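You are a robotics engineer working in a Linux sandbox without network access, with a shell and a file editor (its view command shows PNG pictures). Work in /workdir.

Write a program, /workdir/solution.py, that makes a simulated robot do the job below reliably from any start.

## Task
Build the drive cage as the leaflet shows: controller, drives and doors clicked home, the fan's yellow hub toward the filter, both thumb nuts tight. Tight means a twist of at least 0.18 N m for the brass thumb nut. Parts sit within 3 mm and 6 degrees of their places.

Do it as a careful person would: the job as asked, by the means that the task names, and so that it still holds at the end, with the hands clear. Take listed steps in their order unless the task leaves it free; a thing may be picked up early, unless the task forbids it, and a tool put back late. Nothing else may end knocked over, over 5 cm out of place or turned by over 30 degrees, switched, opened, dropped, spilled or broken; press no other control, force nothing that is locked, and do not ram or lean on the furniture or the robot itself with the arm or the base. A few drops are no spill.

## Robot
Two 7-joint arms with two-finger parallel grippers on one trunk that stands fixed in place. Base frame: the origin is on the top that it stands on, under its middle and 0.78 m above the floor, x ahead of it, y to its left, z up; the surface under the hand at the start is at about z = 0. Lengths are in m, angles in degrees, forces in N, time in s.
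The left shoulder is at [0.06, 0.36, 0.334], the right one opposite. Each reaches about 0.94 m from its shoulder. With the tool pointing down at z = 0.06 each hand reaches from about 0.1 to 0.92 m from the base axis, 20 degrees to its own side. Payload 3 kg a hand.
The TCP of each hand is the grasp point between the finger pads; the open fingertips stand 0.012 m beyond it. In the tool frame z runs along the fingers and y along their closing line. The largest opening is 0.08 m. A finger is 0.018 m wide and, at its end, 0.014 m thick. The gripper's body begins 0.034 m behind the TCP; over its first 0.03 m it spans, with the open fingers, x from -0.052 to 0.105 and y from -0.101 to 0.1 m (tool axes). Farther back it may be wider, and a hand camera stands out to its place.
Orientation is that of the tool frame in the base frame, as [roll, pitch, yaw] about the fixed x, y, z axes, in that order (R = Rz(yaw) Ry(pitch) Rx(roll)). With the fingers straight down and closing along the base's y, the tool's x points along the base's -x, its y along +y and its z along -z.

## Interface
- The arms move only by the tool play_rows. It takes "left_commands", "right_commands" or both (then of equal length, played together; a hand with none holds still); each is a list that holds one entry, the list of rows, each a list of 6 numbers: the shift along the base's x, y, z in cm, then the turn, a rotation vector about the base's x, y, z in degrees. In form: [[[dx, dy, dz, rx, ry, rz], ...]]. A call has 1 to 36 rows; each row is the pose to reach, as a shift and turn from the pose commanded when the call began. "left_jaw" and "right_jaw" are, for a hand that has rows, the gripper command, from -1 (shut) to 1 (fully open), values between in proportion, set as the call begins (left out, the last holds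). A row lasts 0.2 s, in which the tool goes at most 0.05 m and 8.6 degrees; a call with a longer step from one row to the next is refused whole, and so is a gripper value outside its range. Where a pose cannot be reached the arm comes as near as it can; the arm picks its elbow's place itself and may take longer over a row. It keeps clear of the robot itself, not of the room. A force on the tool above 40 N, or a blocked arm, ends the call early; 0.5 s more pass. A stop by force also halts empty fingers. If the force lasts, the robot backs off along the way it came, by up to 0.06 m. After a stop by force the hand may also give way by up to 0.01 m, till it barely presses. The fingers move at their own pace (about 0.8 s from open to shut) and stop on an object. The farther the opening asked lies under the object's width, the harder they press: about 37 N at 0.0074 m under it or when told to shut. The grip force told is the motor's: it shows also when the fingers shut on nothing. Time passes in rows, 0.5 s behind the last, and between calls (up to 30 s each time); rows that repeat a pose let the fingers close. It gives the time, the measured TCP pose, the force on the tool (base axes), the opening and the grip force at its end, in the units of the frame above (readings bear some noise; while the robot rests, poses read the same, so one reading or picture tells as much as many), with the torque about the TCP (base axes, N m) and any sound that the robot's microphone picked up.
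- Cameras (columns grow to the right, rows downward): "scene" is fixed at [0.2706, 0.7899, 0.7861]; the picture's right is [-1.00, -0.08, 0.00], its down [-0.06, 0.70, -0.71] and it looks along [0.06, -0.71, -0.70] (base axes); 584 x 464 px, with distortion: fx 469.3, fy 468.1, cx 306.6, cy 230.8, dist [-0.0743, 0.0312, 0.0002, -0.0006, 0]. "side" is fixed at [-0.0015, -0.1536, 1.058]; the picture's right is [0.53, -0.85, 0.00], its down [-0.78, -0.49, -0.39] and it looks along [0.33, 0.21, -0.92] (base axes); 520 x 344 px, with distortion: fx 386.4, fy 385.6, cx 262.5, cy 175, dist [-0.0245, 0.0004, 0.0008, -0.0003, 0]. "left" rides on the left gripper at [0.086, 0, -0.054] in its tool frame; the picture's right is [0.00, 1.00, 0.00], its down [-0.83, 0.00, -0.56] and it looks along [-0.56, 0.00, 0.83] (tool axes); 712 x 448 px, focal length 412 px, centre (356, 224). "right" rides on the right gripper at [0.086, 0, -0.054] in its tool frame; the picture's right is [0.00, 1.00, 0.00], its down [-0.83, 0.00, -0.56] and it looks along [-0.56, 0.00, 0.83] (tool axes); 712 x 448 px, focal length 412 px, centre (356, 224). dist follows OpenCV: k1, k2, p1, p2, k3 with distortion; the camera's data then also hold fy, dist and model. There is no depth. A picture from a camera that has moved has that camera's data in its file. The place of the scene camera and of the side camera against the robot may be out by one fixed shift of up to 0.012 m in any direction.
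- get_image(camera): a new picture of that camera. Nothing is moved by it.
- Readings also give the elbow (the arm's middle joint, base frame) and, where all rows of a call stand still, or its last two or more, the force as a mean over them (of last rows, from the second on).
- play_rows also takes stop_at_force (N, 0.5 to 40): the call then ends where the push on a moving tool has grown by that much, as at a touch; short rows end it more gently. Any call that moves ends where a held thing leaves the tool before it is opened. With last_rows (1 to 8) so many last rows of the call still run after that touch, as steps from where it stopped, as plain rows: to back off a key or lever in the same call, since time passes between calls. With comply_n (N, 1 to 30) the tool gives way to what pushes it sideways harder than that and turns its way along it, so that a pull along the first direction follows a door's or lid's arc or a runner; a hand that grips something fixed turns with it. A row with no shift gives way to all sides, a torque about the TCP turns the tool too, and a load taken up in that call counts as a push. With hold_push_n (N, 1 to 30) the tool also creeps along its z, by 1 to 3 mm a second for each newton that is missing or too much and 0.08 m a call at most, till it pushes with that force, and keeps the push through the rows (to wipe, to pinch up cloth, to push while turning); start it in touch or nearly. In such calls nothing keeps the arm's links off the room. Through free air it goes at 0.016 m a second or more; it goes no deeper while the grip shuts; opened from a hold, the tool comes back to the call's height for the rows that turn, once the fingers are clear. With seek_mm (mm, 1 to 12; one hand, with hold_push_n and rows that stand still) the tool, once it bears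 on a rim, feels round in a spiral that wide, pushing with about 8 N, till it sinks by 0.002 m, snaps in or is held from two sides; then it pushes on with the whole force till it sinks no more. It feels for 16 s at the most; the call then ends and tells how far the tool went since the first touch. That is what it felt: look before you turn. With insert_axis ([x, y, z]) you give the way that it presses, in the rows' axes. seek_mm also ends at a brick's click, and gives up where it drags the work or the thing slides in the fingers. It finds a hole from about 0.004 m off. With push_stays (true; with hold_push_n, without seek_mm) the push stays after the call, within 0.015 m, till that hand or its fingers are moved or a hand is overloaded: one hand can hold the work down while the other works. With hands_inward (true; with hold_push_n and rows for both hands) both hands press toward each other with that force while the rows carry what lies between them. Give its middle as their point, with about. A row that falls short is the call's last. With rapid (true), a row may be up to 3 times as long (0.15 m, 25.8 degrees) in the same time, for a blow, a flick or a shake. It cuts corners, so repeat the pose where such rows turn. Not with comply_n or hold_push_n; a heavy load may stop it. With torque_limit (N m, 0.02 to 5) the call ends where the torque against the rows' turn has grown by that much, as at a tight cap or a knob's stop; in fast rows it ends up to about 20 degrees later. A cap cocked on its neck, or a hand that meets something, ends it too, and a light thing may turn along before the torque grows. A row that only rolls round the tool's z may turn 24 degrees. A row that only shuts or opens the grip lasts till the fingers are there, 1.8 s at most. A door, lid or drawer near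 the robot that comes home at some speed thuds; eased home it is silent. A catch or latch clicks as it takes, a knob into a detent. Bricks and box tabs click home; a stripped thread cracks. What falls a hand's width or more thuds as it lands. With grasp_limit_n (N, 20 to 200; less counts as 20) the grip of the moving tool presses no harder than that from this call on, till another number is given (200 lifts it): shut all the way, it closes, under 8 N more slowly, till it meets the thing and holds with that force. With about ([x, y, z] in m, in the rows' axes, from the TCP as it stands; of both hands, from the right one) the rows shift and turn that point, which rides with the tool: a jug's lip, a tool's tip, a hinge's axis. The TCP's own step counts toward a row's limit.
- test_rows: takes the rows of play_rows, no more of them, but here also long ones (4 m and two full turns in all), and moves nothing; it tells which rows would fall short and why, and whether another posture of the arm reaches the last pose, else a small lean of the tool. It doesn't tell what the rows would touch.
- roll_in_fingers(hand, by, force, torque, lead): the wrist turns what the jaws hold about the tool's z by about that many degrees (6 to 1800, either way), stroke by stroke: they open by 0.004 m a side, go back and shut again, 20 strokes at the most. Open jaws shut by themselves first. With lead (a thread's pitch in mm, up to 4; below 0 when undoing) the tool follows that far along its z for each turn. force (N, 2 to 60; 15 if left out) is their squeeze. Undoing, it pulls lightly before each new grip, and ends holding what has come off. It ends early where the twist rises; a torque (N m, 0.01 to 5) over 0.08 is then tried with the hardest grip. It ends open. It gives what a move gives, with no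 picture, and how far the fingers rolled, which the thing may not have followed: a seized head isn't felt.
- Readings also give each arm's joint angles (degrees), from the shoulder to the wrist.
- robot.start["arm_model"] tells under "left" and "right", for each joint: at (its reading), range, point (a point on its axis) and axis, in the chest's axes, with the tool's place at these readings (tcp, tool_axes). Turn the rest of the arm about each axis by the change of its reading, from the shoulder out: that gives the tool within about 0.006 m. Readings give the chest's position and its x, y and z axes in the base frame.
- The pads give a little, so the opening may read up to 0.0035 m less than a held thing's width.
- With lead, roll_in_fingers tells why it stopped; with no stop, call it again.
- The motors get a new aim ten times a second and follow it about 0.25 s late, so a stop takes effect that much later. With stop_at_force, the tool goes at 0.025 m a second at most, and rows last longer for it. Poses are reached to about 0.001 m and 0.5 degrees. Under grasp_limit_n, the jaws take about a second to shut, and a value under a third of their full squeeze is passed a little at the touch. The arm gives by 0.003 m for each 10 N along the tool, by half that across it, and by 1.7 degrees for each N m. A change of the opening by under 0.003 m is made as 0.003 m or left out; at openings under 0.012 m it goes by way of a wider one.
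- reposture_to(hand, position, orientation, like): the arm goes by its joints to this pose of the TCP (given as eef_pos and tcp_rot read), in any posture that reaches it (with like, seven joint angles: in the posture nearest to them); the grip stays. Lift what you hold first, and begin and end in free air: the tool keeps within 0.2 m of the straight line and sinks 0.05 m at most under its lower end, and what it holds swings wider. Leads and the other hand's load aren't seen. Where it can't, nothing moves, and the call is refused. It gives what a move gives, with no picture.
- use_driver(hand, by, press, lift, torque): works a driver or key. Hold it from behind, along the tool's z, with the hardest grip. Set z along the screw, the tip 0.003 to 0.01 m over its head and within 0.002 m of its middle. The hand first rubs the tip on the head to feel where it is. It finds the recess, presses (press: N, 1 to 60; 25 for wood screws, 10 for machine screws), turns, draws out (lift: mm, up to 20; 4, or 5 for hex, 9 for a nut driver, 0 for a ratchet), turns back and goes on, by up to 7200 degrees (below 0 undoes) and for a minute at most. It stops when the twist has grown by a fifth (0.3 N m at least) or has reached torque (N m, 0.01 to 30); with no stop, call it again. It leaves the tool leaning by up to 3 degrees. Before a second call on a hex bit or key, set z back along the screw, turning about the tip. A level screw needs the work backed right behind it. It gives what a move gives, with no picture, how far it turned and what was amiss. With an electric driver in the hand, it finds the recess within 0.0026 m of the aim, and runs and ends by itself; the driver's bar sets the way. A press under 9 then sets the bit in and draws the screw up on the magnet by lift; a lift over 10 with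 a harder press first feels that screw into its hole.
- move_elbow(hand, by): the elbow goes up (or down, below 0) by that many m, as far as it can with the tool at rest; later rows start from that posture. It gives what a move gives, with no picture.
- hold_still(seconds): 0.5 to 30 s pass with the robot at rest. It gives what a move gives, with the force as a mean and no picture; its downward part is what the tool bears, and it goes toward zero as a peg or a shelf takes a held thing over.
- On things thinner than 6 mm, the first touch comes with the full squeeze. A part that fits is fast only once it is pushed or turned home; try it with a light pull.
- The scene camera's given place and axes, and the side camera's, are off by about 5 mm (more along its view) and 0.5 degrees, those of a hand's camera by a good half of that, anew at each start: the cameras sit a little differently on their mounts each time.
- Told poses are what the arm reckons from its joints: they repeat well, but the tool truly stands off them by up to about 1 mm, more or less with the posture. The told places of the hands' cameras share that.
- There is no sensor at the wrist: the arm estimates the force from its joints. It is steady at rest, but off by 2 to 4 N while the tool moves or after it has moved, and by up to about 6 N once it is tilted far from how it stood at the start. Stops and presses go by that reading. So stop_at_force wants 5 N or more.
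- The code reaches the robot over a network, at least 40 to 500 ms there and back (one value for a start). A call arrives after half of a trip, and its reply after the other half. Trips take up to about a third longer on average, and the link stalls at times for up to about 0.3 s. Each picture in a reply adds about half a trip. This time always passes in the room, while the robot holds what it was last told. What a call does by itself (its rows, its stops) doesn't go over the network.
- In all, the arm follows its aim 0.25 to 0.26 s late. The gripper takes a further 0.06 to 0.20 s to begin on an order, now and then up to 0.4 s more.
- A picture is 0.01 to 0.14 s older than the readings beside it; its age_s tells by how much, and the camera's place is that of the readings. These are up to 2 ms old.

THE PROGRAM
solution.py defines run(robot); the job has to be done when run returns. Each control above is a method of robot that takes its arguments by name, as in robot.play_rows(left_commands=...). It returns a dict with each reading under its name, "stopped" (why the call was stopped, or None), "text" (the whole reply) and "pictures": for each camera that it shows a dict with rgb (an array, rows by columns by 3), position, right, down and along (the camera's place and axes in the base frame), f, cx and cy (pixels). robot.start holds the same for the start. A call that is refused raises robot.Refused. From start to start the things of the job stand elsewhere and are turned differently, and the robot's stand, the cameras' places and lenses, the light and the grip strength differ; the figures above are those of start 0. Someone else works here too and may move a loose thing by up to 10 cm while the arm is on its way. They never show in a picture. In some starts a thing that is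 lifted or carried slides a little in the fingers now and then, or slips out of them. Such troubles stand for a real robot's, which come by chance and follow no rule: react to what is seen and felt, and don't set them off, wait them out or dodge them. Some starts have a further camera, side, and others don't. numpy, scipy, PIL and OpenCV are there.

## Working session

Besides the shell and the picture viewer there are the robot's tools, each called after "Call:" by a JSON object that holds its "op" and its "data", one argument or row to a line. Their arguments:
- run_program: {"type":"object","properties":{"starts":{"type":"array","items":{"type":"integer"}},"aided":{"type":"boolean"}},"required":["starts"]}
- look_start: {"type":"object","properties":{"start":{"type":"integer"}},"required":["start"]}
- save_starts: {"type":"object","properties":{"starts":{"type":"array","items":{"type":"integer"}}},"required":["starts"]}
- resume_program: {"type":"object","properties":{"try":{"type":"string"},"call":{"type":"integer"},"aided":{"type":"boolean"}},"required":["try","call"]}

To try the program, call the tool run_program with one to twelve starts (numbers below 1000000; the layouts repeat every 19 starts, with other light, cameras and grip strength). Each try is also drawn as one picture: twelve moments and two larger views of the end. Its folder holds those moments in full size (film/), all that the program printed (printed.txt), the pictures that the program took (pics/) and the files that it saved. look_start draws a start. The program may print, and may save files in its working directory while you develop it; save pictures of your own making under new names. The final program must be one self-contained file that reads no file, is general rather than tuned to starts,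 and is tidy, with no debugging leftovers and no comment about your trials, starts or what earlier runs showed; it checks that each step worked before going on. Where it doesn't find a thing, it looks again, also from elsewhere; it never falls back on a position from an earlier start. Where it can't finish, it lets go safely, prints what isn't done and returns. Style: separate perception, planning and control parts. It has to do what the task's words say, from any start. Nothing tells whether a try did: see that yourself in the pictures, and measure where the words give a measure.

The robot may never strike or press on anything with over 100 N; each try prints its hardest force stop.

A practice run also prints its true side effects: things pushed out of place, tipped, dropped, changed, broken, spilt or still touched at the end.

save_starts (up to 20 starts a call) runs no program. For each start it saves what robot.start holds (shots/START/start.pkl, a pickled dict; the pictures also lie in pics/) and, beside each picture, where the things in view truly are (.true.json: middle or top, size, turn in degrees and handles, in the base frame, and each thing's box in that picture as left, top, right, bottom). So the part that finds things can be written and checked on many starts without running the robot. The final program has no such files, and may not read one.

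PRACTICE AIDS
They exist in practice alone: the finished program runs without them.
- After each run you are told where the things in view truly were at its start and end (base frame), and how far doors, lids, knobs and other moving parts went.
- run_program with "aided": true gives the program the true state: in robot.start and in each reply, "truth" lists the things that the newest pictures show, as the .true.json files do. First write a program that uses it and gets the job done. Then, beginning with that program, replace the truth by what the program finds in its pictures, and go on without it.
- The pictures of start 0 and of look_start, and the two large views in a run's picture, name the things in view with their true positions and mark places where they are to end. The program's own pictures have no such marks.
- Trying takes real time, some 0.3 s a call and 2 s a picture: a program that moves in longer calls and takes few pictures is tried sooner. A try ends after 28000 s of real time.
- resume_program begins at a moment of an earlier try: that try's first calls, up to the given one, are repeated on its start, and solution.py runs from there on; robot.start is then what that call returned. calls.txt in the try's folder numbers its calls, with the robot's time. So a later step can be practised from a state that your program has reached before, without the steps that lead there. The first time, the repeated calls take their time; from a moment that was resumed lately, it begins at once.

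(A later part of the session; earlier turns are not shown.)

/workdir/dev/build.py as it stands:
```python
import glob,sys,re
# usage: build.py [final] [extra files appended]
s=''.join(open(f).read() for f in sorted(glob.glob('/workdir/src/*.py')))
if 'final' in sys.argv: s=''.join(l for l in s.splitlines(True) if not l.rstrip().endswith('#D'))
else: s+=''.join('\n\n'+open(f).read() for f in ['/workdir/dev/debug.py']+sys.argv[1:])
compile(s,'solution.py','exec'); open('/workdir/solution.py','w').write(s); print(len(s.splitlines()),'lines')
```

Call:
{"op": "run_program", "data": {
  "starts": [102,105,108,109,110,111,112]
}}

```text
start 102: the program ran to its end; ended at 1844 s after 700 calls; force stops 1, the hardest at 40 N; side effects: none; picture: runs/064_start102/film.png
truly, at the start (base frame, m): cage fan middle [0.325, -0.326, 0.043], turned -92.0 degrees; dust filter middle [0.214, 0.382, 0.072], turned -63.0 degrees; lock bar middle [0.455, -0.228, 0.019], turned -90.0 degrees; slim drive middle [0.285, 0.244, 0.058], turned -63.0 degrees; slim drive middle [0.272, 0.27, 0.058], turned -63.0 degrees; slim drive middle [0.258, 0.297, 0.058], turned -63.0 degrees; slim drive middle [0.244, 0.324, 0.058], turned -63.0 degrees; bay door middle [0.503, 0.038, 0.011], turned -157.0 degrees; bay door middle [0.201, -0.298, 0.011], turned 20.0 degrees; bay door middle [0.304, -0.395, 0.011], turned -110.0 degrees; bay door middle [0.22, 0.03, 0.011], turned -72.0 degrees; brass thumb nut middle [0.439, -0.069, 0.007], turned -95.0 degrees; brass thumb nut middle [0.515, -0.156, 0.007], turned 71.0 degrees; controller board middle [0.231, 0.35, 0.063], turned -63.0 degrees; drive cage leaflet middle [0.669, 0.11, 0.133], turned -89.0 degrees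; drive cage frame middle [0.34, 0.03, 0.083], turned -90.0 degrees
truly, at the end (base frame, m): cage fan middle [0.34, -0.022, 0.097], turned -90.0 degrees; dust filter middle [0.34, -0.05, 0.084], turned -90.0 degrees; lock bar middle [0.362, 0.03, 0.139], turned -90.0 degrees; slim drive middle [0.34, 0.08, 0.07], turned -90.0 degrees; slim drive middle [0.34, 0.056, 0.07], turned -90.0 degrees; slim drive middle [0.34, 0.008, 0.07], turned -90.0 degrees; slim drive middle [0.34, 0.032, 0.07], turned -90.0 degrees; bay door middle [0.34, 0.032, 0.136], turned -90.0 degrees; bay door middle [0.34, 0.08, 0.136], turned -90.0 degrees; bay door middle [0.34, 0.008, 0.136], turned -90.0 degrees; bay door middle [0.34, 0.056, 0.136], turned -90.0 degrees; brass thumb nut middle [0.362, -0.07, 0.15], turned -140.0 degrees; brass thumb nut middle [0.362, 0.13, 0.15], turned 81.0 degrees; controller board middle [0.34, 0.103, 0.075], turned -90.0 degrees
filter: it isn't where it was
door: it isn't where it was
The drive cage is built.

start 105: the program ran to its end; ended at 1335 s after 595 calls; force stops 0; side effects: none; picture: runs/064_start105/film.png
truly, at the start (base frame, m): cage fan middle [0.324, -0.346, 0.043], turned -92.0 degrees; dust filter middle [0.441, 0.38, 0.072], turned -125.0 degrees; lock bar middle [0.459, -0.248, 0.019], turned -90.0 degrees; slim drive middle [0.351, 0.252, 0.058], turned -125.0 degrees; slim drive middle [0.368, 0.277, 0.058], turned -125.0 degrees; slim drive middle [0.385, 0.301, 0.058], turned -125.0 degrees; slim drive middle [0.402, 0.326, 0.058], turned -125.0 degrees; bay door middle [0.447, -0.007, 0.011], turned 20.0 degrees; bay door middle [0.532, -0.2, 0.011], turned 1.0 degrees; bay door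 middle [0.517, -0.049, 0.011], turned 137.0 degrees; bay door middle [0.194, -0.264, 0.011], turned 107.0 degrees; brass thumb nut middle [0.618, -0.27, 0.007], turned 29.0 degrees; brass thumb nut middle [0.599, -0.188, 0.007], turned 36.0 degrees; controller board middle [0.419, 0.35, 0.063], turned -125.0 degrees; drive cage leaflet middle [0.677, 0.166, 0.133], turned -92.0 degrees; lock bar rest middle [0.439, -0.248, 0.008], turned -90.0 degrees
truly, at the end (base frame, m): cage fan middle [0.34, -0.022, 0.097], turned -90.0 degrees; dust filter middle [0.34, -0.05, 0.084], turned -90.0 degrees; lock bar middle [0.362, 0.03, 0.139], turned -90.0 degrees; slim drive middle [0.34, 0.056, 0.07], turned -90.0 degrees; slim drive middle [0.34, 0.08, 0.07], turned -90.0 degrees; slim drive middle [0.34, 0.032, 0.07], turned -90.0 degrees; slim drive middle [0.34, 0.008, 0.07], turned -90.0 degrees; bay door middle [0.34, 0.08, 0.136], turned -90.0 degrees; bay door middle [0.34, 0.056, 0.136], turned -90.0 degrees; bay door middle [0.34, 0.032, 0.136], turned -90.0 degrees; bay door middle [0.34, 0.008, 0.136], turned -90.0 degrees; brass thumb nut middle [0.362, 0.13, 0.15], turned 37.0 degrees; brass thumb nut middle [0.362, -0.07, 0.15], turned 46.0 degrees; controller board middle [0.34, 0.103, 0.075], turned -90.0 degrees; drive rest middle [0.396, 0.316, 0.014], turned -125.0 degrees; bay door rest middle [0.327, -0.268, 0.01], turned -92.0 degrees
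The drive cage is built.

start 108: the program ran to its end; ended at 1405 s after 627 calls; force stops 0; side effects: none; picture: runs/064_start108/film.png
truly, at the start (base frame, m): cage fan middle [0.193, -0.249, 0.043], turned -121.0 degrees; dust filter middle [0.333, 0.495, 0.072], turned -64.0 degrees; lock bar middle [0.469, -0.106, 0.019], turned -86.0 degrees; slim drive middle [0.402, 0.355, 0.058], turned -64.0 degrees; slim drive middle [0.389, 0.382, 0.058], turned -64.0 degrees; slim drive middle [0.375, 0.409, 0.058], turned -64.0 degrees; slim drive middle [0.362, 0.436, 0.058], turned -64.0 degrees; bay door middle [0.394, -0.265, 0.011], turned 159.0 degrees; bay door middle [0.428, 0.099, 0.011], turned -152.0 degrees; bay door middle [0.229, -0.005, 0.011], turned -54.0 degrees; bay door middle [0.331, -0.039, 0.013], turned -105.0 degrees; brass thumb nut middle [0.571, 0.013, 0.007], turned 13.0 degrees; brass thumb nut middle [0.558, -0.089, 0.007], turned 36.0 degrees; controller board middle [0.349, 0.463, 0.063], turned -64.0 degrees; drive cage leaflet middle [0.724, 0.079, 0.133], turned -90.0 degrees; drive rest middle [0.368, 0.425, 0.014], turned -64.0 degrees
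truly, at the end (base frame, m): cage fan middle [0.339, 0.078, 0.097], turned -90.0 degrees; dust filter middle [0.34, 0.049, 0.084], turned -90.0 degrees; lock bar middle [0.362, 0.13, 0.139], turned -90.0 degrees; slim drive middle [0.34, 0.156, 0.07], turned -90.0 degrees; slim drive middle [0.34, 0.18, 0.07], turned -90.0 degrees; slim drive middle [0.34, 0.108, 0.07], turned -90.0 degrees; slim drive middle [0.34, 0.132, 0.07], turned -90.0 degrees; bay door middle [0.34, 0.156, 0.136], turned -90.0 degrees; bay door middle [0.34, 0.108, 0.136], turned -90.0 degrees; bay door middle [0.34, 0.132, 0.136], turned -90.0 degrees; bay door middle [0.34, 0.18, 0.136], turned -90.0 degrees; brass thumb nut middle [0.362, 0.03, 0.15], turned 26.0 degrees; brass thumb nut middle [0.362, 0.23, 0.15], turned 43.0 degrees; controller board middle [0.34, 0.203, 0.075], turned -90.0 degrees; drive rest middle [0.367, 0.425, 0.014], turned -64.0 degrees
The drive cage is built.

start 109: the program ran to its end; ended at 1546 s after 673 calls; force stops 0; side effects: none; picture: runs/064_start109/film.png
truly, at the start (base frame, m): cage fan middle [0.176, -0.206, 0.043], turned -91.0 degrees; dust filter middle [0.261, 0.373, 0.072], turned -80.0 degrees; lock bar middle [0.349, -0.289, 0.019], turned -75.0 degrees; slim drive middle [0.288, 0.219, 0.058], turned -80.0 degrees; slim drive middle [0.283, 0.249, 0.058], turned -80.0 degrees; slim drive middle [0.277, 0.279, 0.058], turned -80.0 degrees; slim drive middle [0.272, 0.308, 0.058], turned -80.0 degrees; bay door middle [0.511, -0.247, 0.011], turned -126.0 degrees; bay door middle [0.046, -0.157, 0.011], turned -74.0 degrees; bay door middle [0.484, -0.159, 0.011], turned 96.0 degrees; bay door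 middle [0.467, 0.017, 0.011], turned -170.0 degrees; brass thumb nut middle [0.39, 0.001, 0.007], turned 21.0 degrees; brass thumb nut middle [0.467, -0.107, 0.007], turned 157.0 degrees; controller board middle [0.267, 0.337, 0.063], turned -80.0 degrees; drive cage leaflet middle [0.639, 0.115, 0.133], turned -94.0 degrees; lock bar rest middle [0.329, -0.294, 0.008], turned -75.0 degrees
truly, at the end (base frame, m): cage fan middle [0.29, -0.022, 0.097], turned -90.0 degrees; dust filter middle [0.29, -0.05, 0.084], turned -90.0 degrees; lock bar middle [0.312, 0.03, 0.139], turned -90.0 degrees; slim drive middle [0.29, 0.08, 0.07], turned -90.0 degrees; slim drive middle [0.29, 0.056, 0.07], turned -90.0 degrees; slim drive middle [0.29, 0.032, 0.07], turned -90.0 degrees; slim drive middle [0.29, 0.008, 0.07], turned -90.0 degrees; bay door middle [0.29, 0.056, 0.136], turned -90.0 degrees; bay door middle [0.29, 0.008, 0.136], turned -90.0 degrees; bay door middle [0.29, 0.08, 0.136], turned -90.0 degrees; bay door middle [0.29, 0.032, 0.136], turned -90.0 degrees; brass thumb nut middle [0.312, 0.13, 0.15], turned -6.0 degrees; brass thumb nut middle [0.312, -0.07, 0.15], turned 133.0 degrees; controller board middle [0.29, 0.103, 0.075], turned -90.0 degrees; lock bar rest middle [0.329, -0.294, 0.008], turned -75.0 degrees; drive rest middle [0.274, 0.296, 0.014], turned -80.0 degrees
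filter: it isn't where it was
door: the right arm was stopped: stopped in row 5 (right hand): the held thing left the tool; the commanded pose is now the measured one
door: the right arm didn't get there: stopped (right hand): the held thing left the tool; the commanded pose is now the measured one
The drive cage is built.

start 110: the program ran to its end; ended at 1620 s after 692 calls; force stops 1, the hardest at 40 N; side effects: none; picture: runs/064_start110/film.png
truly, at the start (base frame, m): cage fan middle [0.319, -0.315, 0.043], turned -89.0 degrees; dust filter middle [0.296, 0.427, 0.072], turned -115.0 degrees; lock bar middle [0.46, -0.205, 0.019], turned -90.0 degrees; slim drive middle [0.23, 0.285, 0.058], turned -115.0 degrees; slim drive middle [0.242, 0.312, 0.058], turned -115.0 degrees; slim drive middle [0.255, 0.34, 0.058], turned -115.0 degrees; slim drive middle [0.268, 0.367, 0.058], turned -115.0 degrees; bay door middle [0.541, 0.037, 0.011], turned -66.0 degrees; bay door middle [0.512, -0.022, 0.011], turned -88.0 degrees; bay door middle [0.229, -0.16, 0.011], turned 17.0 degrees; bay door middle [0.203, 0.117, 0.011], turned -7.0 degrees; brass thumb nut middle [0.541, -0.093, 0.007], turned 81.0 degrees; brass thumb nut middle [0.537, -0.223, 0.007], turned -149.0 degrees; controller board middle [0.28, 0.393, 0.063], turned -115.0 degrees; drive cage leaflet middle [0.711, 0.159, 0.133], turned -89.0 degrees; lock bar rest middle [0.44, -0.205, 0.008], turned -90.0 degrees
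truly, at the end (base frame, m): cage fan middle [0.34, 0.028, 0.097], turned -90.0 degrees; dust filter middle [0.34, 0.0, 0.084], turned -90.0 degrees; lock bar middle [0.362, 0.08, 0.139], turned -90.0 degrees; slim drive middle [0.34, 0.082, 0.07], turned -90.0 degrees; slim drive middle [0.34, 0.058, 0.07], turned -90.0 degrees; slim drive middle [0.34, 0.106, 0.07], turned -90.0 degrees; slim drive middle [0.34, 0.13, 0.07], turned -90.0 degrees; bay door middle [0.34, 0.082, 0.136], turned -90.0 degrees; bay door middle [0.34, 0.106, 0.136], turned -90.0 degrees; bay door middle [0.34, 0.13, 0.136], turned -90.0 degrees; bay door middle [0.34, 0.058, 0.136], turned -90.0 degrees; brass thumb nut middle [0.362, -0.02, 0.15], turned 60.0 degrees; brass thumb nut middle [0.362, 0.18, 0.15], turned -82.0 degrees; controller board middle [0.34, 0.153, 0.075], turned -90.0 degrees; drive rest middle [0.262, 0.356, 0.014], turned -115.0 degrees
door: the right arm was stopped: stopped in row 4 (right hand): the held thing left the tool; the commanded pose is now the measured one
door: the right arm was stopped: stopped in row 6 (right hand): the held thing left the tool; the commanded pose is now the measured one
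The drive cage is built.

start 111: the program ran to its end; ended at 1683 s after 625 calls; force stops 0; side effects: none; picture: runs/064_start111/film.png
truly, at the start (base frame, m): cage fan middle [0.335, -0.348, 0.043], turned -85.0 degrees; dust filter middle [0.224, 0.407, 0.072], turned -78.0 degrees; lock bar middle [0.474, -0.221, 0.019], turned -87.0 degrees; slim drive middle [0.257, 0.255, 0.058], turned -78.0 degrees; slim drive middle [0.251, 0.284, 0.058], turned -78.0 degrees; slim drive middle [0.244, 0.313, 0.058], turned -78.0 degrees; slim drive middle [0.238, 0.343, 0.058], turned -78.0 degrees; bay door middle [0.458, -0.06, 0.011], turned -98.0 degrees; bay door middle [0.247, 0.0, 0.011], turned 161.0 degrees; bay door middle [0.273, -0.424, 0.011], turned -28.0 degrees; bay door middle [0.195, -0.137, 0.011], turned 83.0 degrees; brass thumb nut middle [0.434, -0.317, 0.015], turned -96.0 degrees; brass thumb nut middle [0.197, -0.08, 0.007], turned -37.0 degrees; controller board middle [0.232, 0.371, 0.063], turned -78.0 degrees; drive cage leaflet middle [0.712, 0.058, 0.133], turned -91.0 degrees; lock bar rest middle [0.454, -0.222, 0.008], turned -87.0 degrees
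truly, at the end (base frame, m): cage fan middle [0.34, -0.021, 0.097], turned -90.0 degrees; dust filter middle [0.34, -0.05, 0.084], turned -90.0 degrees; lock bar middle [0.362, 0.03, 0.139], turned -90.0 degrees; slim drive middle [0.34, 0.08, 0.07], turned -90.0 degrees; slim drive middle [0.34, 0.056, 0.07], turned -90.0 degrees; slim drive middle [0.34, 0.032, 0.07], turned -90.0 degrees; slim drive middle [0.34, 0.008, 0.07], turned -90.0 degrees; bay door middle [0.34, 0.008, 0.136], turned -91.0 degrees; bay door middle [0.34, 0.08, 0.136], turned -90.0 degrees; bay door middle [0.34, 0.032, 0.136], turned -91.0 degrees; bay door middle [0.34, 0.056, 0.136], turned -90.0 degrees; brass thumb nut middle [0.362, 0.13, 0.15], turned -63.0 degrees; brass thumb nut middle [0.362, -0.07, 0.15], turned -69.0 degrees; controller board middle [0.34, 0.103, 0.075], turned -90.0 degrees; bay door rest middle [0.328, -0.271, 0.01], turned -85.0 degrees
door: the fingers didn't close on it
The drive cage is built.

start 112: the program ran to its end; ended at 1624 s after 647 calls; force stops 0; side effects: none; picture: runs/064_start112/film.png
truly, at the start (base frame, m): cage fan middle [0.31, -0.347, 0.043], turned -82.0 degrees; dust filter middle [0.241, 0.384, 0.072], turned -91.0 degrees; lock bar middle [0.451, -0.284, 0.019], turned -92.0 degrees; slim drive middle [0.239, 0.228, 0.058], turned -91.0 degrees; slim drive middle [0.239, 0.258, 0.058], turned -91.0 degrees; slim drive middle [0.24, 0.288, 0.058], turned -91.0 degrees; slim drive middle [0.24, 0.318, 0.058], turned -91.0 degrees; bay door middle [0.467, 0.083, 0.011], turned 171.0 degrees; bay door middle [0.219, 0.059, 0.011], turned -115.0 degrees; bay door middle [0.274, -0.212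, 0.02], turned 99.0 degrees; bay door middle [0.473, -0.097, 0.011], turned -94.0 degrees; brass thumb nut middle [0.25, -0.123, 0.007], turned -78.0 degrees; brass thumb nut middle [0.52, -0.163, 0.007], turned -91.0 degrees; controller board middle [0.241, 0.348, 0.063], turned -91.0 degrees; drive cage leaflet middle [0.685, 0.005, 0.133], turned -93.0 degrees; lock bar rest middle [0.431, -0.284, 0.008], turned -92.0 degrees
truly, at the end (base frame, m): cage fan middle [0.339, -0.021, 0.097], turned -90.0 degrees; dust filter middle [0.34, -0.05, 0.084], turned -90.0 degrees; lock bar middle [0.361, 0.03, 0.139], turned -90.0 degrees; slim drive middle [0.34, 0.056, 0.07], turned -90.0 degrees; slim drive middle [0.34, 0.08, 0.07], turned -90.0 degrees; slim drive middle [0.34, 0.032, 0.07], turned -90.0 degrees; slim drive middle [0.34, 0.008, 0.07], turned -90.0 degrees; bay door middle [0.34, 0.032, 0.136], turned -90.0 degrees; bay door middle [0.34, 0.056, 0.136], turned -90.0 degrees; bay door middle [0.34, 0.008, 0.136], turned -90.0 degrees; bay door middle [0.34, 0.08, 0.136], turned -90.0 degrees; brass thumb nut middle [0.362, -0.07, 0.15], turned -107.0 degrees; brass thumb nut middle [0.362, 0.13, 0.15], turned 137.0 degrees; controller board middle [0.34, 0.103, 0.075], turned -90.0 degrees; lock bar rest middle [0.431, -0.284, 0.008], turned -92.0 degrees
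The drive cage is built.
```

```bash
cd /workdir; ls runs/064_start102; for s in 102 105 108 109 110 111 112; do echo "== $s: $(grep -c -i -E 'click|snap' runs/064_start$s/calls.txt)"; done; head -5 runs/064_start102/calls.txt | cut -c1-250; for s in 102 110; do grep -n -i -E "40 N|above 40|force on the tool (was|exceed)|overload" runs/064_start$s/calls.txt | cut -c1-400 | head; done
```

```text
calls.txt
film
film.png
pics
printed.txt
solution.py
== 102: 0
== 105: 0
== 108: 0
== 109: 0
== 110: 0
== 111: 0
== 112: 0
1 2.0 s reposture_to
2 2.4 s get_image
3 4.5 s reposture_to
4 4.8 s get_image
5 6.7 s play_rows
```

View /workdir/runs/064_start102/film.png

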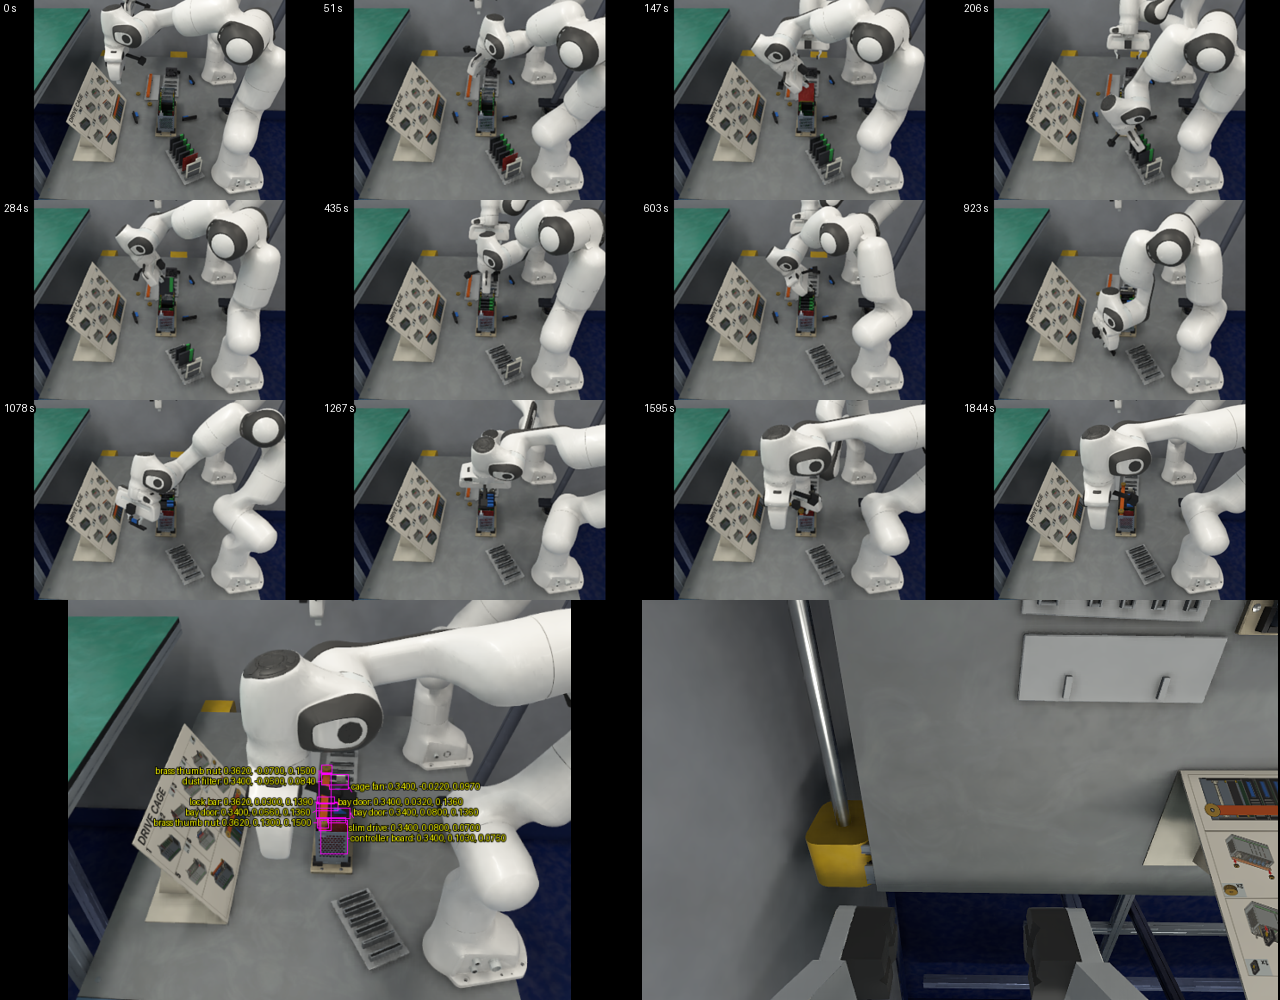

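```bash
cd /workdir; python3 dev/build.py; cat dev/lg.sh; sed -n 1,140p src/j_motion.py
```

```text
3262 lines
#!/bin/bash
# lg.sh RUN [from-time] [to-time]: condensed log
grep -v -E "    pic| swing|anchor" /workdir/runs/$1*/log.txt | awk -v a=${2:-0} -v b=${3:-99999} '{t=substr($1,2)+0; if($1 !~ /^\[/ || (t>=a && t<=b)) print}' | cut -c1-${W:-170}


# ======================================================================================
# Control
# ======================================================================================

EMPTY_GAP = 0.0004  # shut fingers with nothing between them read less than this
TOUCH = 12.0  # newtons for a stop at a touch
NUT_TWIST, NUT_LEAD = 0.3, 1.0  # N m and mm


class Trouble(Exception):
    """A step didn't go as planned."""


class NoWay(Trouble):
    """An arm finds no route, or can't follow a straight line."""


class Refusal(Trouble):
    """The robot refused a call, and nothing has moved."""


def nearest_rotation(matrix):
    left, _, right = np.linalg.svd(np.asarray(matrix, float))
    return left @ right


def row_between(start, pose):
    """A row for play_rows: the shift in centimetres and the rotation vector in degrees."""
    spin = rotation_vector(pose[:3, :3] @ start[:3, :3].T)
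    return np.r_[100 * (pose - start)[:3, 3], np.degrees(spin)].tolist()


def camera_axes(data):
    return nearest_rotation(np.c_[data["right"], data["down"], data["along"]])


class Arm:
    """The state of one arm. `aim` is the commanded pose, `tool` the measured one, and `haven` the last one that a
    route led to."""

    def __init__(self, hand, start):
        self.hand, self.load, self.grasp, self.opening = hand, None, None, 0.08
        chest = frame(start["chest position"], nearest_rotation(np.transpose(start["chest axes"])))
        self.linkage = Linkage(start["arm_model"][hand], chest)
        self.body = ArmBody(self.linkage)
        self.side = np.sign(self.linkage.shoulder[1])
        self.read(start)
        self.aim = self.haven = self.tool
        camera = start["pictures"][hand]
        self.mount = inverse(self.tool) @ frame(camera["position"], camera_axes(camera))

    def read(self, reply):
        def value(name):
            return np.array(reply[f"{self.hand}_{name}"], float)

        self.q, self.gap = value("joint angles"), float(value("finger_gap"))
        self.force = value("force")  #D
        self.tool = frame(value("eef_pos"), Rotation.from_euler("xyz", value("tcp_rot"), degrees=True).as_matrix())
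        if self.load:
            self.load.pose = self.tool @ inverse(self.grasp.hold)

    def take(self, thing, grasp):
        """Notes that the fingers hold a thing where it now is."""
        thing.doubts *= thing is self.load
        self.load, self.grasp = thing, copy.copy(grasp)
        self.grasp.hold = inverse(thing.pose) @ self.tool

    def gear(self):
        """The hand and what it holds, in the tool frame."""
        held = HULLS[self.load.kind].at(inverse(self.grasp.hold)) if self.load else NO_BOXES
        return hand_boxes(self.gap) + held

    def boxes(self):
        return self.body.boxes(self.q) + self.gear().at(self.tool)

    def holds_well(self):
        return self.grasp.fits(self.gap)


class Motion:
    """Moves the arms and takes their pictures."""

    def __init__(self, robot, arms, planner):
        self.robot, self.arms, self.planner = robot, arms, planner
        self.clicks = 0

    def call(self, control, **arguments):
        log_before()  #D
        try:
            reply = getattr(self.robot, control)(**arguments)
        except self.robot.Refused as refusal:
            raise Refusal(f"the robot refused {control}: {refusal}") from refusal
        for arm in self.arms:
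            arm.read(reply)
        self.clicks += any(sound in str(reply.get("heard")) for sound in ("snap", "click"))
        log_reply(control, reply)  #D
        return reply

    def snap(self, arm):
        reply = self.robot.get_image(camera=arm.hand)
        data = reply["pictures"][arm.hand]
        other = self.planner.partner(arm)
        tool = frame(arm.tool[:3, 3], camera_axes(data) @ arm.mount[:3, :3].T)
        fingers = fingers_shape(arm.gap)
        around = MAST + arm.body.base + other.body.base + arm.body.boxes(arm.q, slice(3)) + other.boxes()
        picture = Picture(data, arm.hand, tool, arm.gap,
                          [(fingers, tool), (fingers_shape(other.gap), other.tool), (PALM_SHAPE, other.tool)],
                          [carry(tool, solid.corners) for solid in fingers.solids] + list(around.corners()))
        log_picture(reply, picture)  #D
        return picture

    def move(self, arm, *goals, step=0.04, guard=None, opening=None):
        """Moves in straight lines through the goals. With `guard` it stops where the force has grown by so many
        newtons, and returns whether it got there."""
        poses = trace(arm.aim, *goals, step=step, turn_step=min(8.0, 400 * step))
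        while poses:
            start, batch, poses = arm.aim, poses[:35], poses[35:]
            arguments = {f"{arm.hand}_commands": [[row_between(start, pose) for pose in batch + batch[-1:]]]}
            if guard:
                arguments["stop_at_force"] = guard
            if opening is not None:
                arguments[f"{arm.hand}_jaw"], arm.opening = float(np.clip(opening / 0.04 - 1, -1, 1)), opening
            reply = self.call("play_rows", **arguments)
            stopped, arm.aim = reply["stopped"], batch[-1]
            if stopped:
                self.stopped_on(arm, trace(start, *batch, step=0.2 * MM), stopped)
                if guard and "the force on the tool" in stopped:
                    return False
                raise Trouble(f"the {arm.hand} arm was stopped: {stopped}")
            distance, angle = gap_between(arm.aim, arm.tool)
            if "out of reach" in reply["text"] and (distance > 0.002 or angle > 1.5):
                arm.aim = arm.tool
                raise NoWay(f"the {arm.hand} arm fell short")
        return True

    @staticmethod
    def stopped_on(arm, line, why):
        """After a stop the commanded pose is the measured one, or the nearest to it on the line."""
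```

Call:
{"op": "run_program", "data": {
  "starts": [102,110],
  "aided": true
}}

```text
start 102: the program ran to its end; ended at 1656 s after 648 calls; force stops 0; side effects: none; picture: runs/065_start102/film.png
truly, at the start (base frame, m): cage fan middle [0.325, -0.326, 0.043], turned -92.0 degrees; dust filter middle [0.214, 0.382, 0.072], turned -63.0 degrees; lock bar middle [0.455, -0.228, 0.019], turned -90.0 degrees; slim drive middle [0.285, 0.244, 0.058], turned -63.0 degrees; slim drive middle [0.272, 0.27, 0.058], turned -63.0 degrees; slim drive middle [0.258, 0.297, 0.058], turned -63.0 degrees; slim drive middle [0.244, 0.324, 0.058], turned -63.0 degrees; bay door middle [0.503, 0.038, 0.011], turned -157.0 degrees; bay door middle [0.201, -0.298, 0.011], turned 20.0 degrees; bay door middle [0.304, -0.395, 0.011], turned -110.0 degrees; bay door middle [0.22, 0.03, 0.011], turned -72.0 degrees; brass thumb nut middle [0.439, -0.069, 0.007], turned -95.0 degrees; brass thumb nut middle [0.515, -0.156, 0.007], turned 71.0 degrees; controller board middle [0.231, 0.35, 0.063], turned -63.0 degrees; drive cage leaflet middle [0.669, 0.11, 0.133], turned -89.0 degrees; drive cage frame middle [0.34, 0.03, 0.083], turned -90.0 degrees
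truly, at the end (base frame, m): cage fan middle [0.34, -0.023, 0.097], turned -90.0 degrees; dust filter middle [0.34, -0.051, 0.084], turned -90.0 degrees; lock bar middle [0.362, 0.03, 0.139], turned -90.0 degrees; slim drive middle [0.34, 0.08, 0.07], turned -90.0 degrees; slim drive middle [0.34, 0.056, 0.07], turned -90.0 degrees; slim drive middle [0.34, 0.032, 0.07], turned -90.0 degrees; slim drive middle [0.34, 0.008, 0.07], turned -90.0 degrees; bay door middle [0.34, 0.032, 0.136], turned -90.0 degrees; bay door middle [0.34, 0.08, 0.136], turned -90.0 degrees; bay door middle [0.34, 0.008, 0.136], turned -90.0 degrees; bay door middle [0.34, 0.056, 0.136], turned -90.0 degrees; brass thumb nut middle [0.362, -0.07, 0.15], turned -144.0 degrees; brass thumb nut middle [0.362, 0.13, 0.15], turned 67.0 degrees; controller board middle [0.34, 0.103, 0.075], turned -90.0 degrees
filter: it isn't where it was
The drive cage is built.
real time 759 s, robot 1656 s, 177 pictures

start 110: the program ran to its end; ended at 4294 s after 1915 calls; force stops 0; side effects: none; picture: runs/065_start110/film.png
truly, at the start (base frame, m): cage fan middle [0.319, -0.315, 0.043], turned -89.0 degrees; dust filter middle [0.296, 0.427, 0.072], turned -115.0 degrees; lock bar middle [0.46, -0.205, 0.019], turned -90.0 degrees; slim drive middle [0.23, 0.285, 0.058], turned -115.0 degrees; slim drive middle [0.242, 0.312, 0.058], turned -115.0 degrees; slim drive middle [0.255, 0.34, 0.058], turned -115.0 degrees; slim drive middle [0.268, 0.367, 0.058], turned -115.0 degrees; bay door middle [0.541, 0.037, 0.011], turned -66.0 degrees; bay door middle [0.512, -0.022, 0.011], turned -88.0 degrees; bay door middle [0.229, -0.16, 0.011], turned 17.0 degrees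; bay door middle [0.203, 0.117, 0.011], turned -7.0 degrees; brass thumb nut middle [0.541, -0.093, 0.007], turned 81.0 degrees; brass thumb nut middle [0.537, -0.223, 0.007], turned -149.0 degrees; controller board middle [0.28, 0.393, 0.063], turned -115.0 degrees; drive cage leaflet middle [0.711, 0.159, 0.133], turned -89.0 degrees; lock bar rest middle [0.44, -0.205, 0.008], turned -90.0 degrees
truly, at the end (base frame, m): cage fan middle [0.341, 0.028, 0.097], turned -90.0 degrees; dust filter middle [0.34, 0.0, 0.084], turned -90.0 degrees; lock bar middle [0.599, -0.339, 0.009], turned 74.0 degrees; slim drive middle [0.34, 0.106, 0.07], turned -90.0 degrees; slim drive middle [0.34, 0.082, 0.07], turned -90.0 degrees; slim drive middle [0.34, 0.058, 0.07], turned -90.0 degrees; slim drive middle [0.34, 0.13, 0.07], turned -90.0 degrees; bay door middle [0.34, 0.082, 0.136], turned -90.0 degrees; bay door middle [0.34, 0.13, 0.136], turned -90.0 degrees; bay door middle [0.34, 0.106, 0.136], turned -90.0 degrees; bay door middle [0.34, 0.058, 0.136], turned -90.0 degrees; brass thumb nut middle [0.541, -0.093, 0.007], turned 81.0 degrees; brass thumb nut middle [0.537, -0.223, 0.007], turned -149.0 degrees; controller board middle [0.34, 0.153, 0.075], turned -90.0 degrees; drive rest middle [0.263, 0.356, 0.014], turned -115.0 degrees
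door: it isn't where it was
door: the left arm was stopped: stopped in row 6 (left hand): the held thing left the tool; the commanded pose is now the measured one
door: the left arm was stopped: stopped in row 8 (left hand): the held thing left the tool; the commanded pose is now the measured one
door: the right arm was stopped: stopped in row 2 (right hand): the held thing left the tool; the commanded pose is now the measured one
bar: the right arm was stopped: stopped in row 4 (right hand): the held thing left the tool; the commanded pose is now the measured one
bar: no hand gets a good hold of it
bar: no hand gets a good hold of it
bar: no hand gets a good hold of it
bar: the right arm was stopped: stopped in row 6 (right hand): the held thing left the tool; the commanded pose is now the measured one
bar: the right arm was stopped: stopped in row 6 (right hand): the held thing left the tool; the commanded pose is now the measured one
bar: the right arm didn't get there: stopped (right hand): the held thing left the tool; the commanded pose is now the measured one
bar: no hand gets a good hold of it
bar: the right arm was stopped: stopped in row 6 (right hand): the held thing left the tool; the commanded pose is now the measured one
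bar: no hand gets a good hold of it
bar: no hand gets a good hold of it
bar: no hand gets a good hold of it
bar: no hand gets a good hold of it
bar: no hand gets a good hold of it
Stopped: the bar doesn't go into its place
Not done: bar, nut, nut
real time 2145 s, robot 4294 s, 566 pictures
```

```bash
cd /workdir; grep -n "=== fill bar" runs/065_start110/log.txt | head -2; awk '/=== fill bar/{f=1} f' runs/065_start110/log.txt | grep -v -E "    pic| swing|anchor" | grep -E "pick|set down|TROUBLE|found|fallen|put away|truth|true|held|miss|drag|    bar" | cut -c1-190 | head -90
```

```text
710:[1167 584] === fill bar 0.00
722:[1187 590] === fill bar 0.00
[1167 584] pick bar right <460.5 -205.6 19.0|-0.0 0.1 -89.9> hold <38.0 0.0 4.0|180.0 0.0 0.0> 0.03
[1172 585]       truth bar err [ 0.7 -0.3  0. ] yaw -90.0 tilt 0
[1178 587]       truth bar err [ 0.7 -0.2  0.1] yaw -90.0 tilt 0
[1187 590]    ! play_rows stopped in row 4 (right hand): the held thing left the tool; the commanded pose is now the measured one  [ 0.8  0.3 -1.2] [ 0.9  0.1 -1.9]
[1187 590] TROUBLE the right arm was stopped: stopped in row 4 (right hand): the held thing left the tool; the commanded pose is now the measured one
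[1197 593] found bar 0.30 <464.4 -216.4 16.9|0.4 -0.0 -96.8>
[1212 607] fallen bar <464.4 -216.4 16.9|0.4 -0.0 -96.8> (0.9593856197026193, 1665) <465.0 -216.4 23.8|-89.5 0.4 83.1>
[1212 607]       truth bar err [ 1.  -0.4 -0.2] yaw -97.0 tilt 90
[1212 607]       truth bar err [ 1.  -0.4 -0.2] yaw -97.0 tilt 90
[1212 610] pick bar right <465.0 -216.4 23.8|89.7 -0.4 -96.9> hold <0.0 1.1 0.0|90.3 0.0 -0.4> 0.02
[1224 613]       truth bar err [ 0.6  0.2 -0.8] yaw -97.0 tilt 90
[1230 614]       truth bar err [ 0.6 -0.5 -0.2] yaw -97.0 tilt 90
[1240 618] set down <600.0 -340.0 9.4|89.7 -0.2 -126.8>
[1257 624] found bar 0.17 <575.9 -381.0 4.5|-0.1 -0.2 -127.1>
[1272 635] fallen bar <575.9 -381.0 4.5|-0.1 -0.2 -127.1> (0.9696172109166686, 1749) <600.5 -340.3 8.7|-89.7 -0.5 -127.1>
[1272 635]       truth bar err [ 0.5 -0.3 -0.2] yaw -127.0 tilt 90
[1272 635]       truth bar err [ 0.5 -0.3 -0.2] yaw -127.0 tilt 90
[1272 643] pick bar right <600.5 -340.3 8.8|-90.0 -0.4 -127.1> hold <0.0 -4.8 0.0|-90.0 0.0 0.4> 0.02
[1287 646]       truth bar err [-0.5 -1.2  1.2] yaw -127.0 tilt 90
[1293 648]       truth bar err [-0.5 -1.   1.6] yaw -127.0 tilt 90
[1303 652] set down <600.0 -340.0 10.6|-89.9 -0.8 -127.1>
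[1336 667] fallen bar <600.0 -340.0 10.6|-89.9 -0.8 -127.1> (0.9811236080176756, 1729) <601.1 -339.4 8.9|89.7 -0.3 -127.2>
[1336 667]       truth bar err [ 1.1 -0.4 -0. ] yaw -127.0 tilt 90
[1336 673] pick bar right <601.1 -339.4 9.0|89.8 -0.3 -127.2> hold <0.0 4.6 0.0|90.2 0.0 -0.3> 0.02
[1351 676]       truth bar err [-0.1 -1.4  1.2] yaw -127.0 tilt 90
[1357 678]       truth bar err [ 0.2 -0.9  1.5] yaw -127.0 tilt 90
[1367 681] set down <600.0 -340.0 10.6|89.8 -0.8 -37.2>
[1402 697] fallen bar <600.0 -340.0 10.6|89.8 -0.8 -37.2> (0.9913897599725426, 1579) <599.2 -339.4 8.2|89.9 -0.1 -37.2>
[1402 697]       truth bar err [ 0.2 -0.4 -0.8] yaw -37.0 tilt 90
[1402 705] pick bar right <599.2 -339.4 8.2|90.1 -0.1 -37.2> hold <0.0 5.4 -0.0|-89.9 0.0 179.9> 0.02
[1420 708]       truth bar err [-0.9  0.7  0.3] yaw -37.0 tilt 90
[1427 710]       truth bar err [-1.   0.7  1.5] yaw -37.0 tilt 90
[1436 714] set down <600.0 -340.0 10.1|89.9 0.6 22.8>
[1448 718] TROUBLE no hand gets a good hold of it
[1472 731] fallen bar <600.0 -340.0 10.1|89.9 0.6 22.8> (0.9501823913587895, 1702) <601.4 -339.3 8.5|-89.9 0.2 22.9>
[1472 731]       truth bar err [ 1.4 -0.3 -0.5] yaw 23.0 tilt 90
[1472 739] pick bar right <601.4 -339.3 8.5|89.9 -0.2 -157.1> hold <0.0 5.1 0.0|90.1 0.0 -0.2> 0.02
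[1488 742]       truth bar err [ 0.1 -0.6  0.8] yaw 23.0 tilt 90
[1495 744]       truth bar err [ 0.4 -0.3  1.4] yaw 23.0 tilt 90
[1505 747] set down <600.0 -340.0 10.6|90.0 -0.8 142.9>
[1521 754] found bar 0.19 <587.7 -324.9 5.3|-0.1 -0.1 -37.1>
[1536 765] fallen bar <587.7 -324.9 5.3|-0.1 -0.1 -37.1> None None
[1536 765]       truth bar err [-12.3  15.1  -3.7] yaw -37.0 tilt 90
[1556 775] fallen bar <600.0 -340.0 10.6|90.0 -0.8 142.9> (0.9355503770834552, 1484) <601.1 -340.5 8.2|89.1 0.0 142.9>
[1556 775]       truth bar err [ 1.1 -0.5 -0.8] yaw -37.0 tilt 90
[1556 784] pick bar right <601.1 -340.5 8.2|-89.1 -0.0 -37.1> hold <0.0 -5.4 0.1|90.9 -0.0 -180.0> 0.02
[1576 788]       truth bar err [0.4 0.4 0.4] yaw -37.0 tilt 90
[1582 790]       truth bar err [ 0.7 -0.2  0.9] yaw -37.0 tilt 90
[1592 793] set down <600.0 -340.0 10.5|-89.2 0.7 -37.1>
[1608 799] found bar 0.20 <604.5 -337.6 4.2|-0.2 -1.0 -36.7>
[1622 810] fallen bar <604.5 -337.6 4.2|-0.2 -1.0 -36.7> (0.9521545953000754, 1672) <600.2 -340.3 8.2|89.8 -0.1 -37.1>
[1622 810]       truth bar err [ 0.2 -0.3 -0.8] yaw -37.0 tilt 90
[1622 810]       truth bar err [ 0.2 -0.3 -0.8] yaw -37.0 tilt 90
[1622 820] pick bar right <600.2 -340.3 8.2|90.0 -0.1 -37.1> hold <0.0 5.4 -0.0|90.0 -0.0 -0.1> 0.02
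[1638 823]       truth bar err [ 1.2 -1.7  0.5] yaw -37.0 tilt 90
[1644 825]       truth bar err [ 1.5 -1.6  1.6] yaw -37.0 tilt 90
[1654 828] set down <600.0 -340.0 10.1|90.0 -0.6 82.9>
[1676 836] found bar 0.28 <604.0 -342.4 8.3|-0.0 -1.1 -97.5>
[1690 848] fallen bar <604.0 -342.4 8.3|-0.0 -1.1 -97.5> (0.9263687410375847, 1814) <600.2 -341.7 8.6|89.9 -0.3 -97.2>
[1690 848]       truth bar err [ 0.2  0.3 -0.4] yaw 83.0 tilt 90
[1690 848]       truth bar err [ 0.2  0.3 -0.4] yaw 83.0 tilt 90
[1690 857] pick bar right <600.2 -341.7 8.6|89.9 -0.3 -97.2> hold <0.0 5.0 0.0|90.1 0.0 -0.3> 0.02
[1706 860]       truth bar err [-0.3 -1.2  1. ] yaw 83.0 tilt 90
[1712 862]       truth bar err [-0.2 -1.1  1.7] yaw 83.0 tilt 90
[1722 865] set down <600.0 -340.0 10.6|89.9 -0.8 -127.2>
[1733 868] TROUBLE no hand gets a good hold of it
[1742 871] found bar 0.17 <573.2 -383.6 5.9|-0.1 0.0 -127.2>
[1758 883] fallen bar <573.2 -383.6 5.9|-0.1 0.0 -127.2> None None
[1758 883]       truth bar err [-26.8 -44.6  -3.1] yaw 53.0 tilt 90
[1779 893] fallen bar <600.0 -340.0 10.6|89.9 -0.8 -127.2> (0.9845489971137941, 1729) <600.7 -339.2 8.8|-89.6 0.2 52.8>
[1779 893]       truth bar err [ 0.7 -0.2 -0.1] yaw 53.0 tilt 90
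[1779 902] pick bar right <600.7 -339.2 8.9|89.6 -0.2 -127.2> hold <0.0 4.7 0.0|90.4 0.0 -0.2> 0.02
[1796 905]       truth bar err [-0.4 -1.   1. ] yaw 53.0 tilt 90
[1802 907]       truth bar err [ 0.1 -0.4  1.2] yaw 53.0 tilt 90
[1812 910] set down <660.0 -280.0 10.8|89.6 -0.9 -97.3>
[1830 916] found bar 0.26 <666.3 -265.4 6.4|0.1 0.1 -97.2>
[1845 929] fallen bar <666.3 -265.4 6.4|0.1 0.1 -97.2> (0.9658047972033422, 1728) <660.1 -279.1 9.1|89.6 -0.1 -97.2>
[1845 929]       truth bar err [ 1.1 -0.2 -0.1] yaw 83.0 tilt 90
[1845 929]       truth bar err [ 1.1 -0.2 -0.1] yaw 83.0 tilt 90
[1845 937] pick bar right <660.1 -279.2 8.9|89.7 -0.4 -97.2> hold <0.0 4.7 0.0|90.3 0.0 -0.4> 0.02
[1860 940]       truth bar err [ 0.8 -1.7  1.2] yaw 83.0 tilt 90
[1866 941]       truth bar err [ 0.8 -1.6  1.9] yaw 83.0 tilt 90
[1876 944] set down <660.0 -280.0 10.6|89.6 -0.8 -157.2>
[1893 951] found bar 0.23 <669.3 -271.2 13.0|0.1 -0.3 -157.0>
[1908 963] fallen bar <669.3 -271.2 13.0|0.1 -0.3 -157.0> (0.9550069400051449, 1696) <661.4 -279.4 8.3|-90.0 -0.1 -157.0>
[1908 963]       truth bar err [ 0.4 -0.4 -0.7] yaw 23.0 tilt 90
[1908 963]       truth bar err [ 0.4 -0.4 -0.7] yaw 23.0 tilt 90
[1908 970] pick bar right <661.4 -279.4 8.3|-89.9 -0.1 -157.0> hold <0.0 -5.3 0.0|-90.1 0.0 0.1> 0.02
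[1923 973]       truth bar err [-0.9 -1.   0.6] yaw 23.0 tilt 90
[1930 975]       truth bar err [-0.8 -1.1  1.5] yaw 23.0 tilt 90
```

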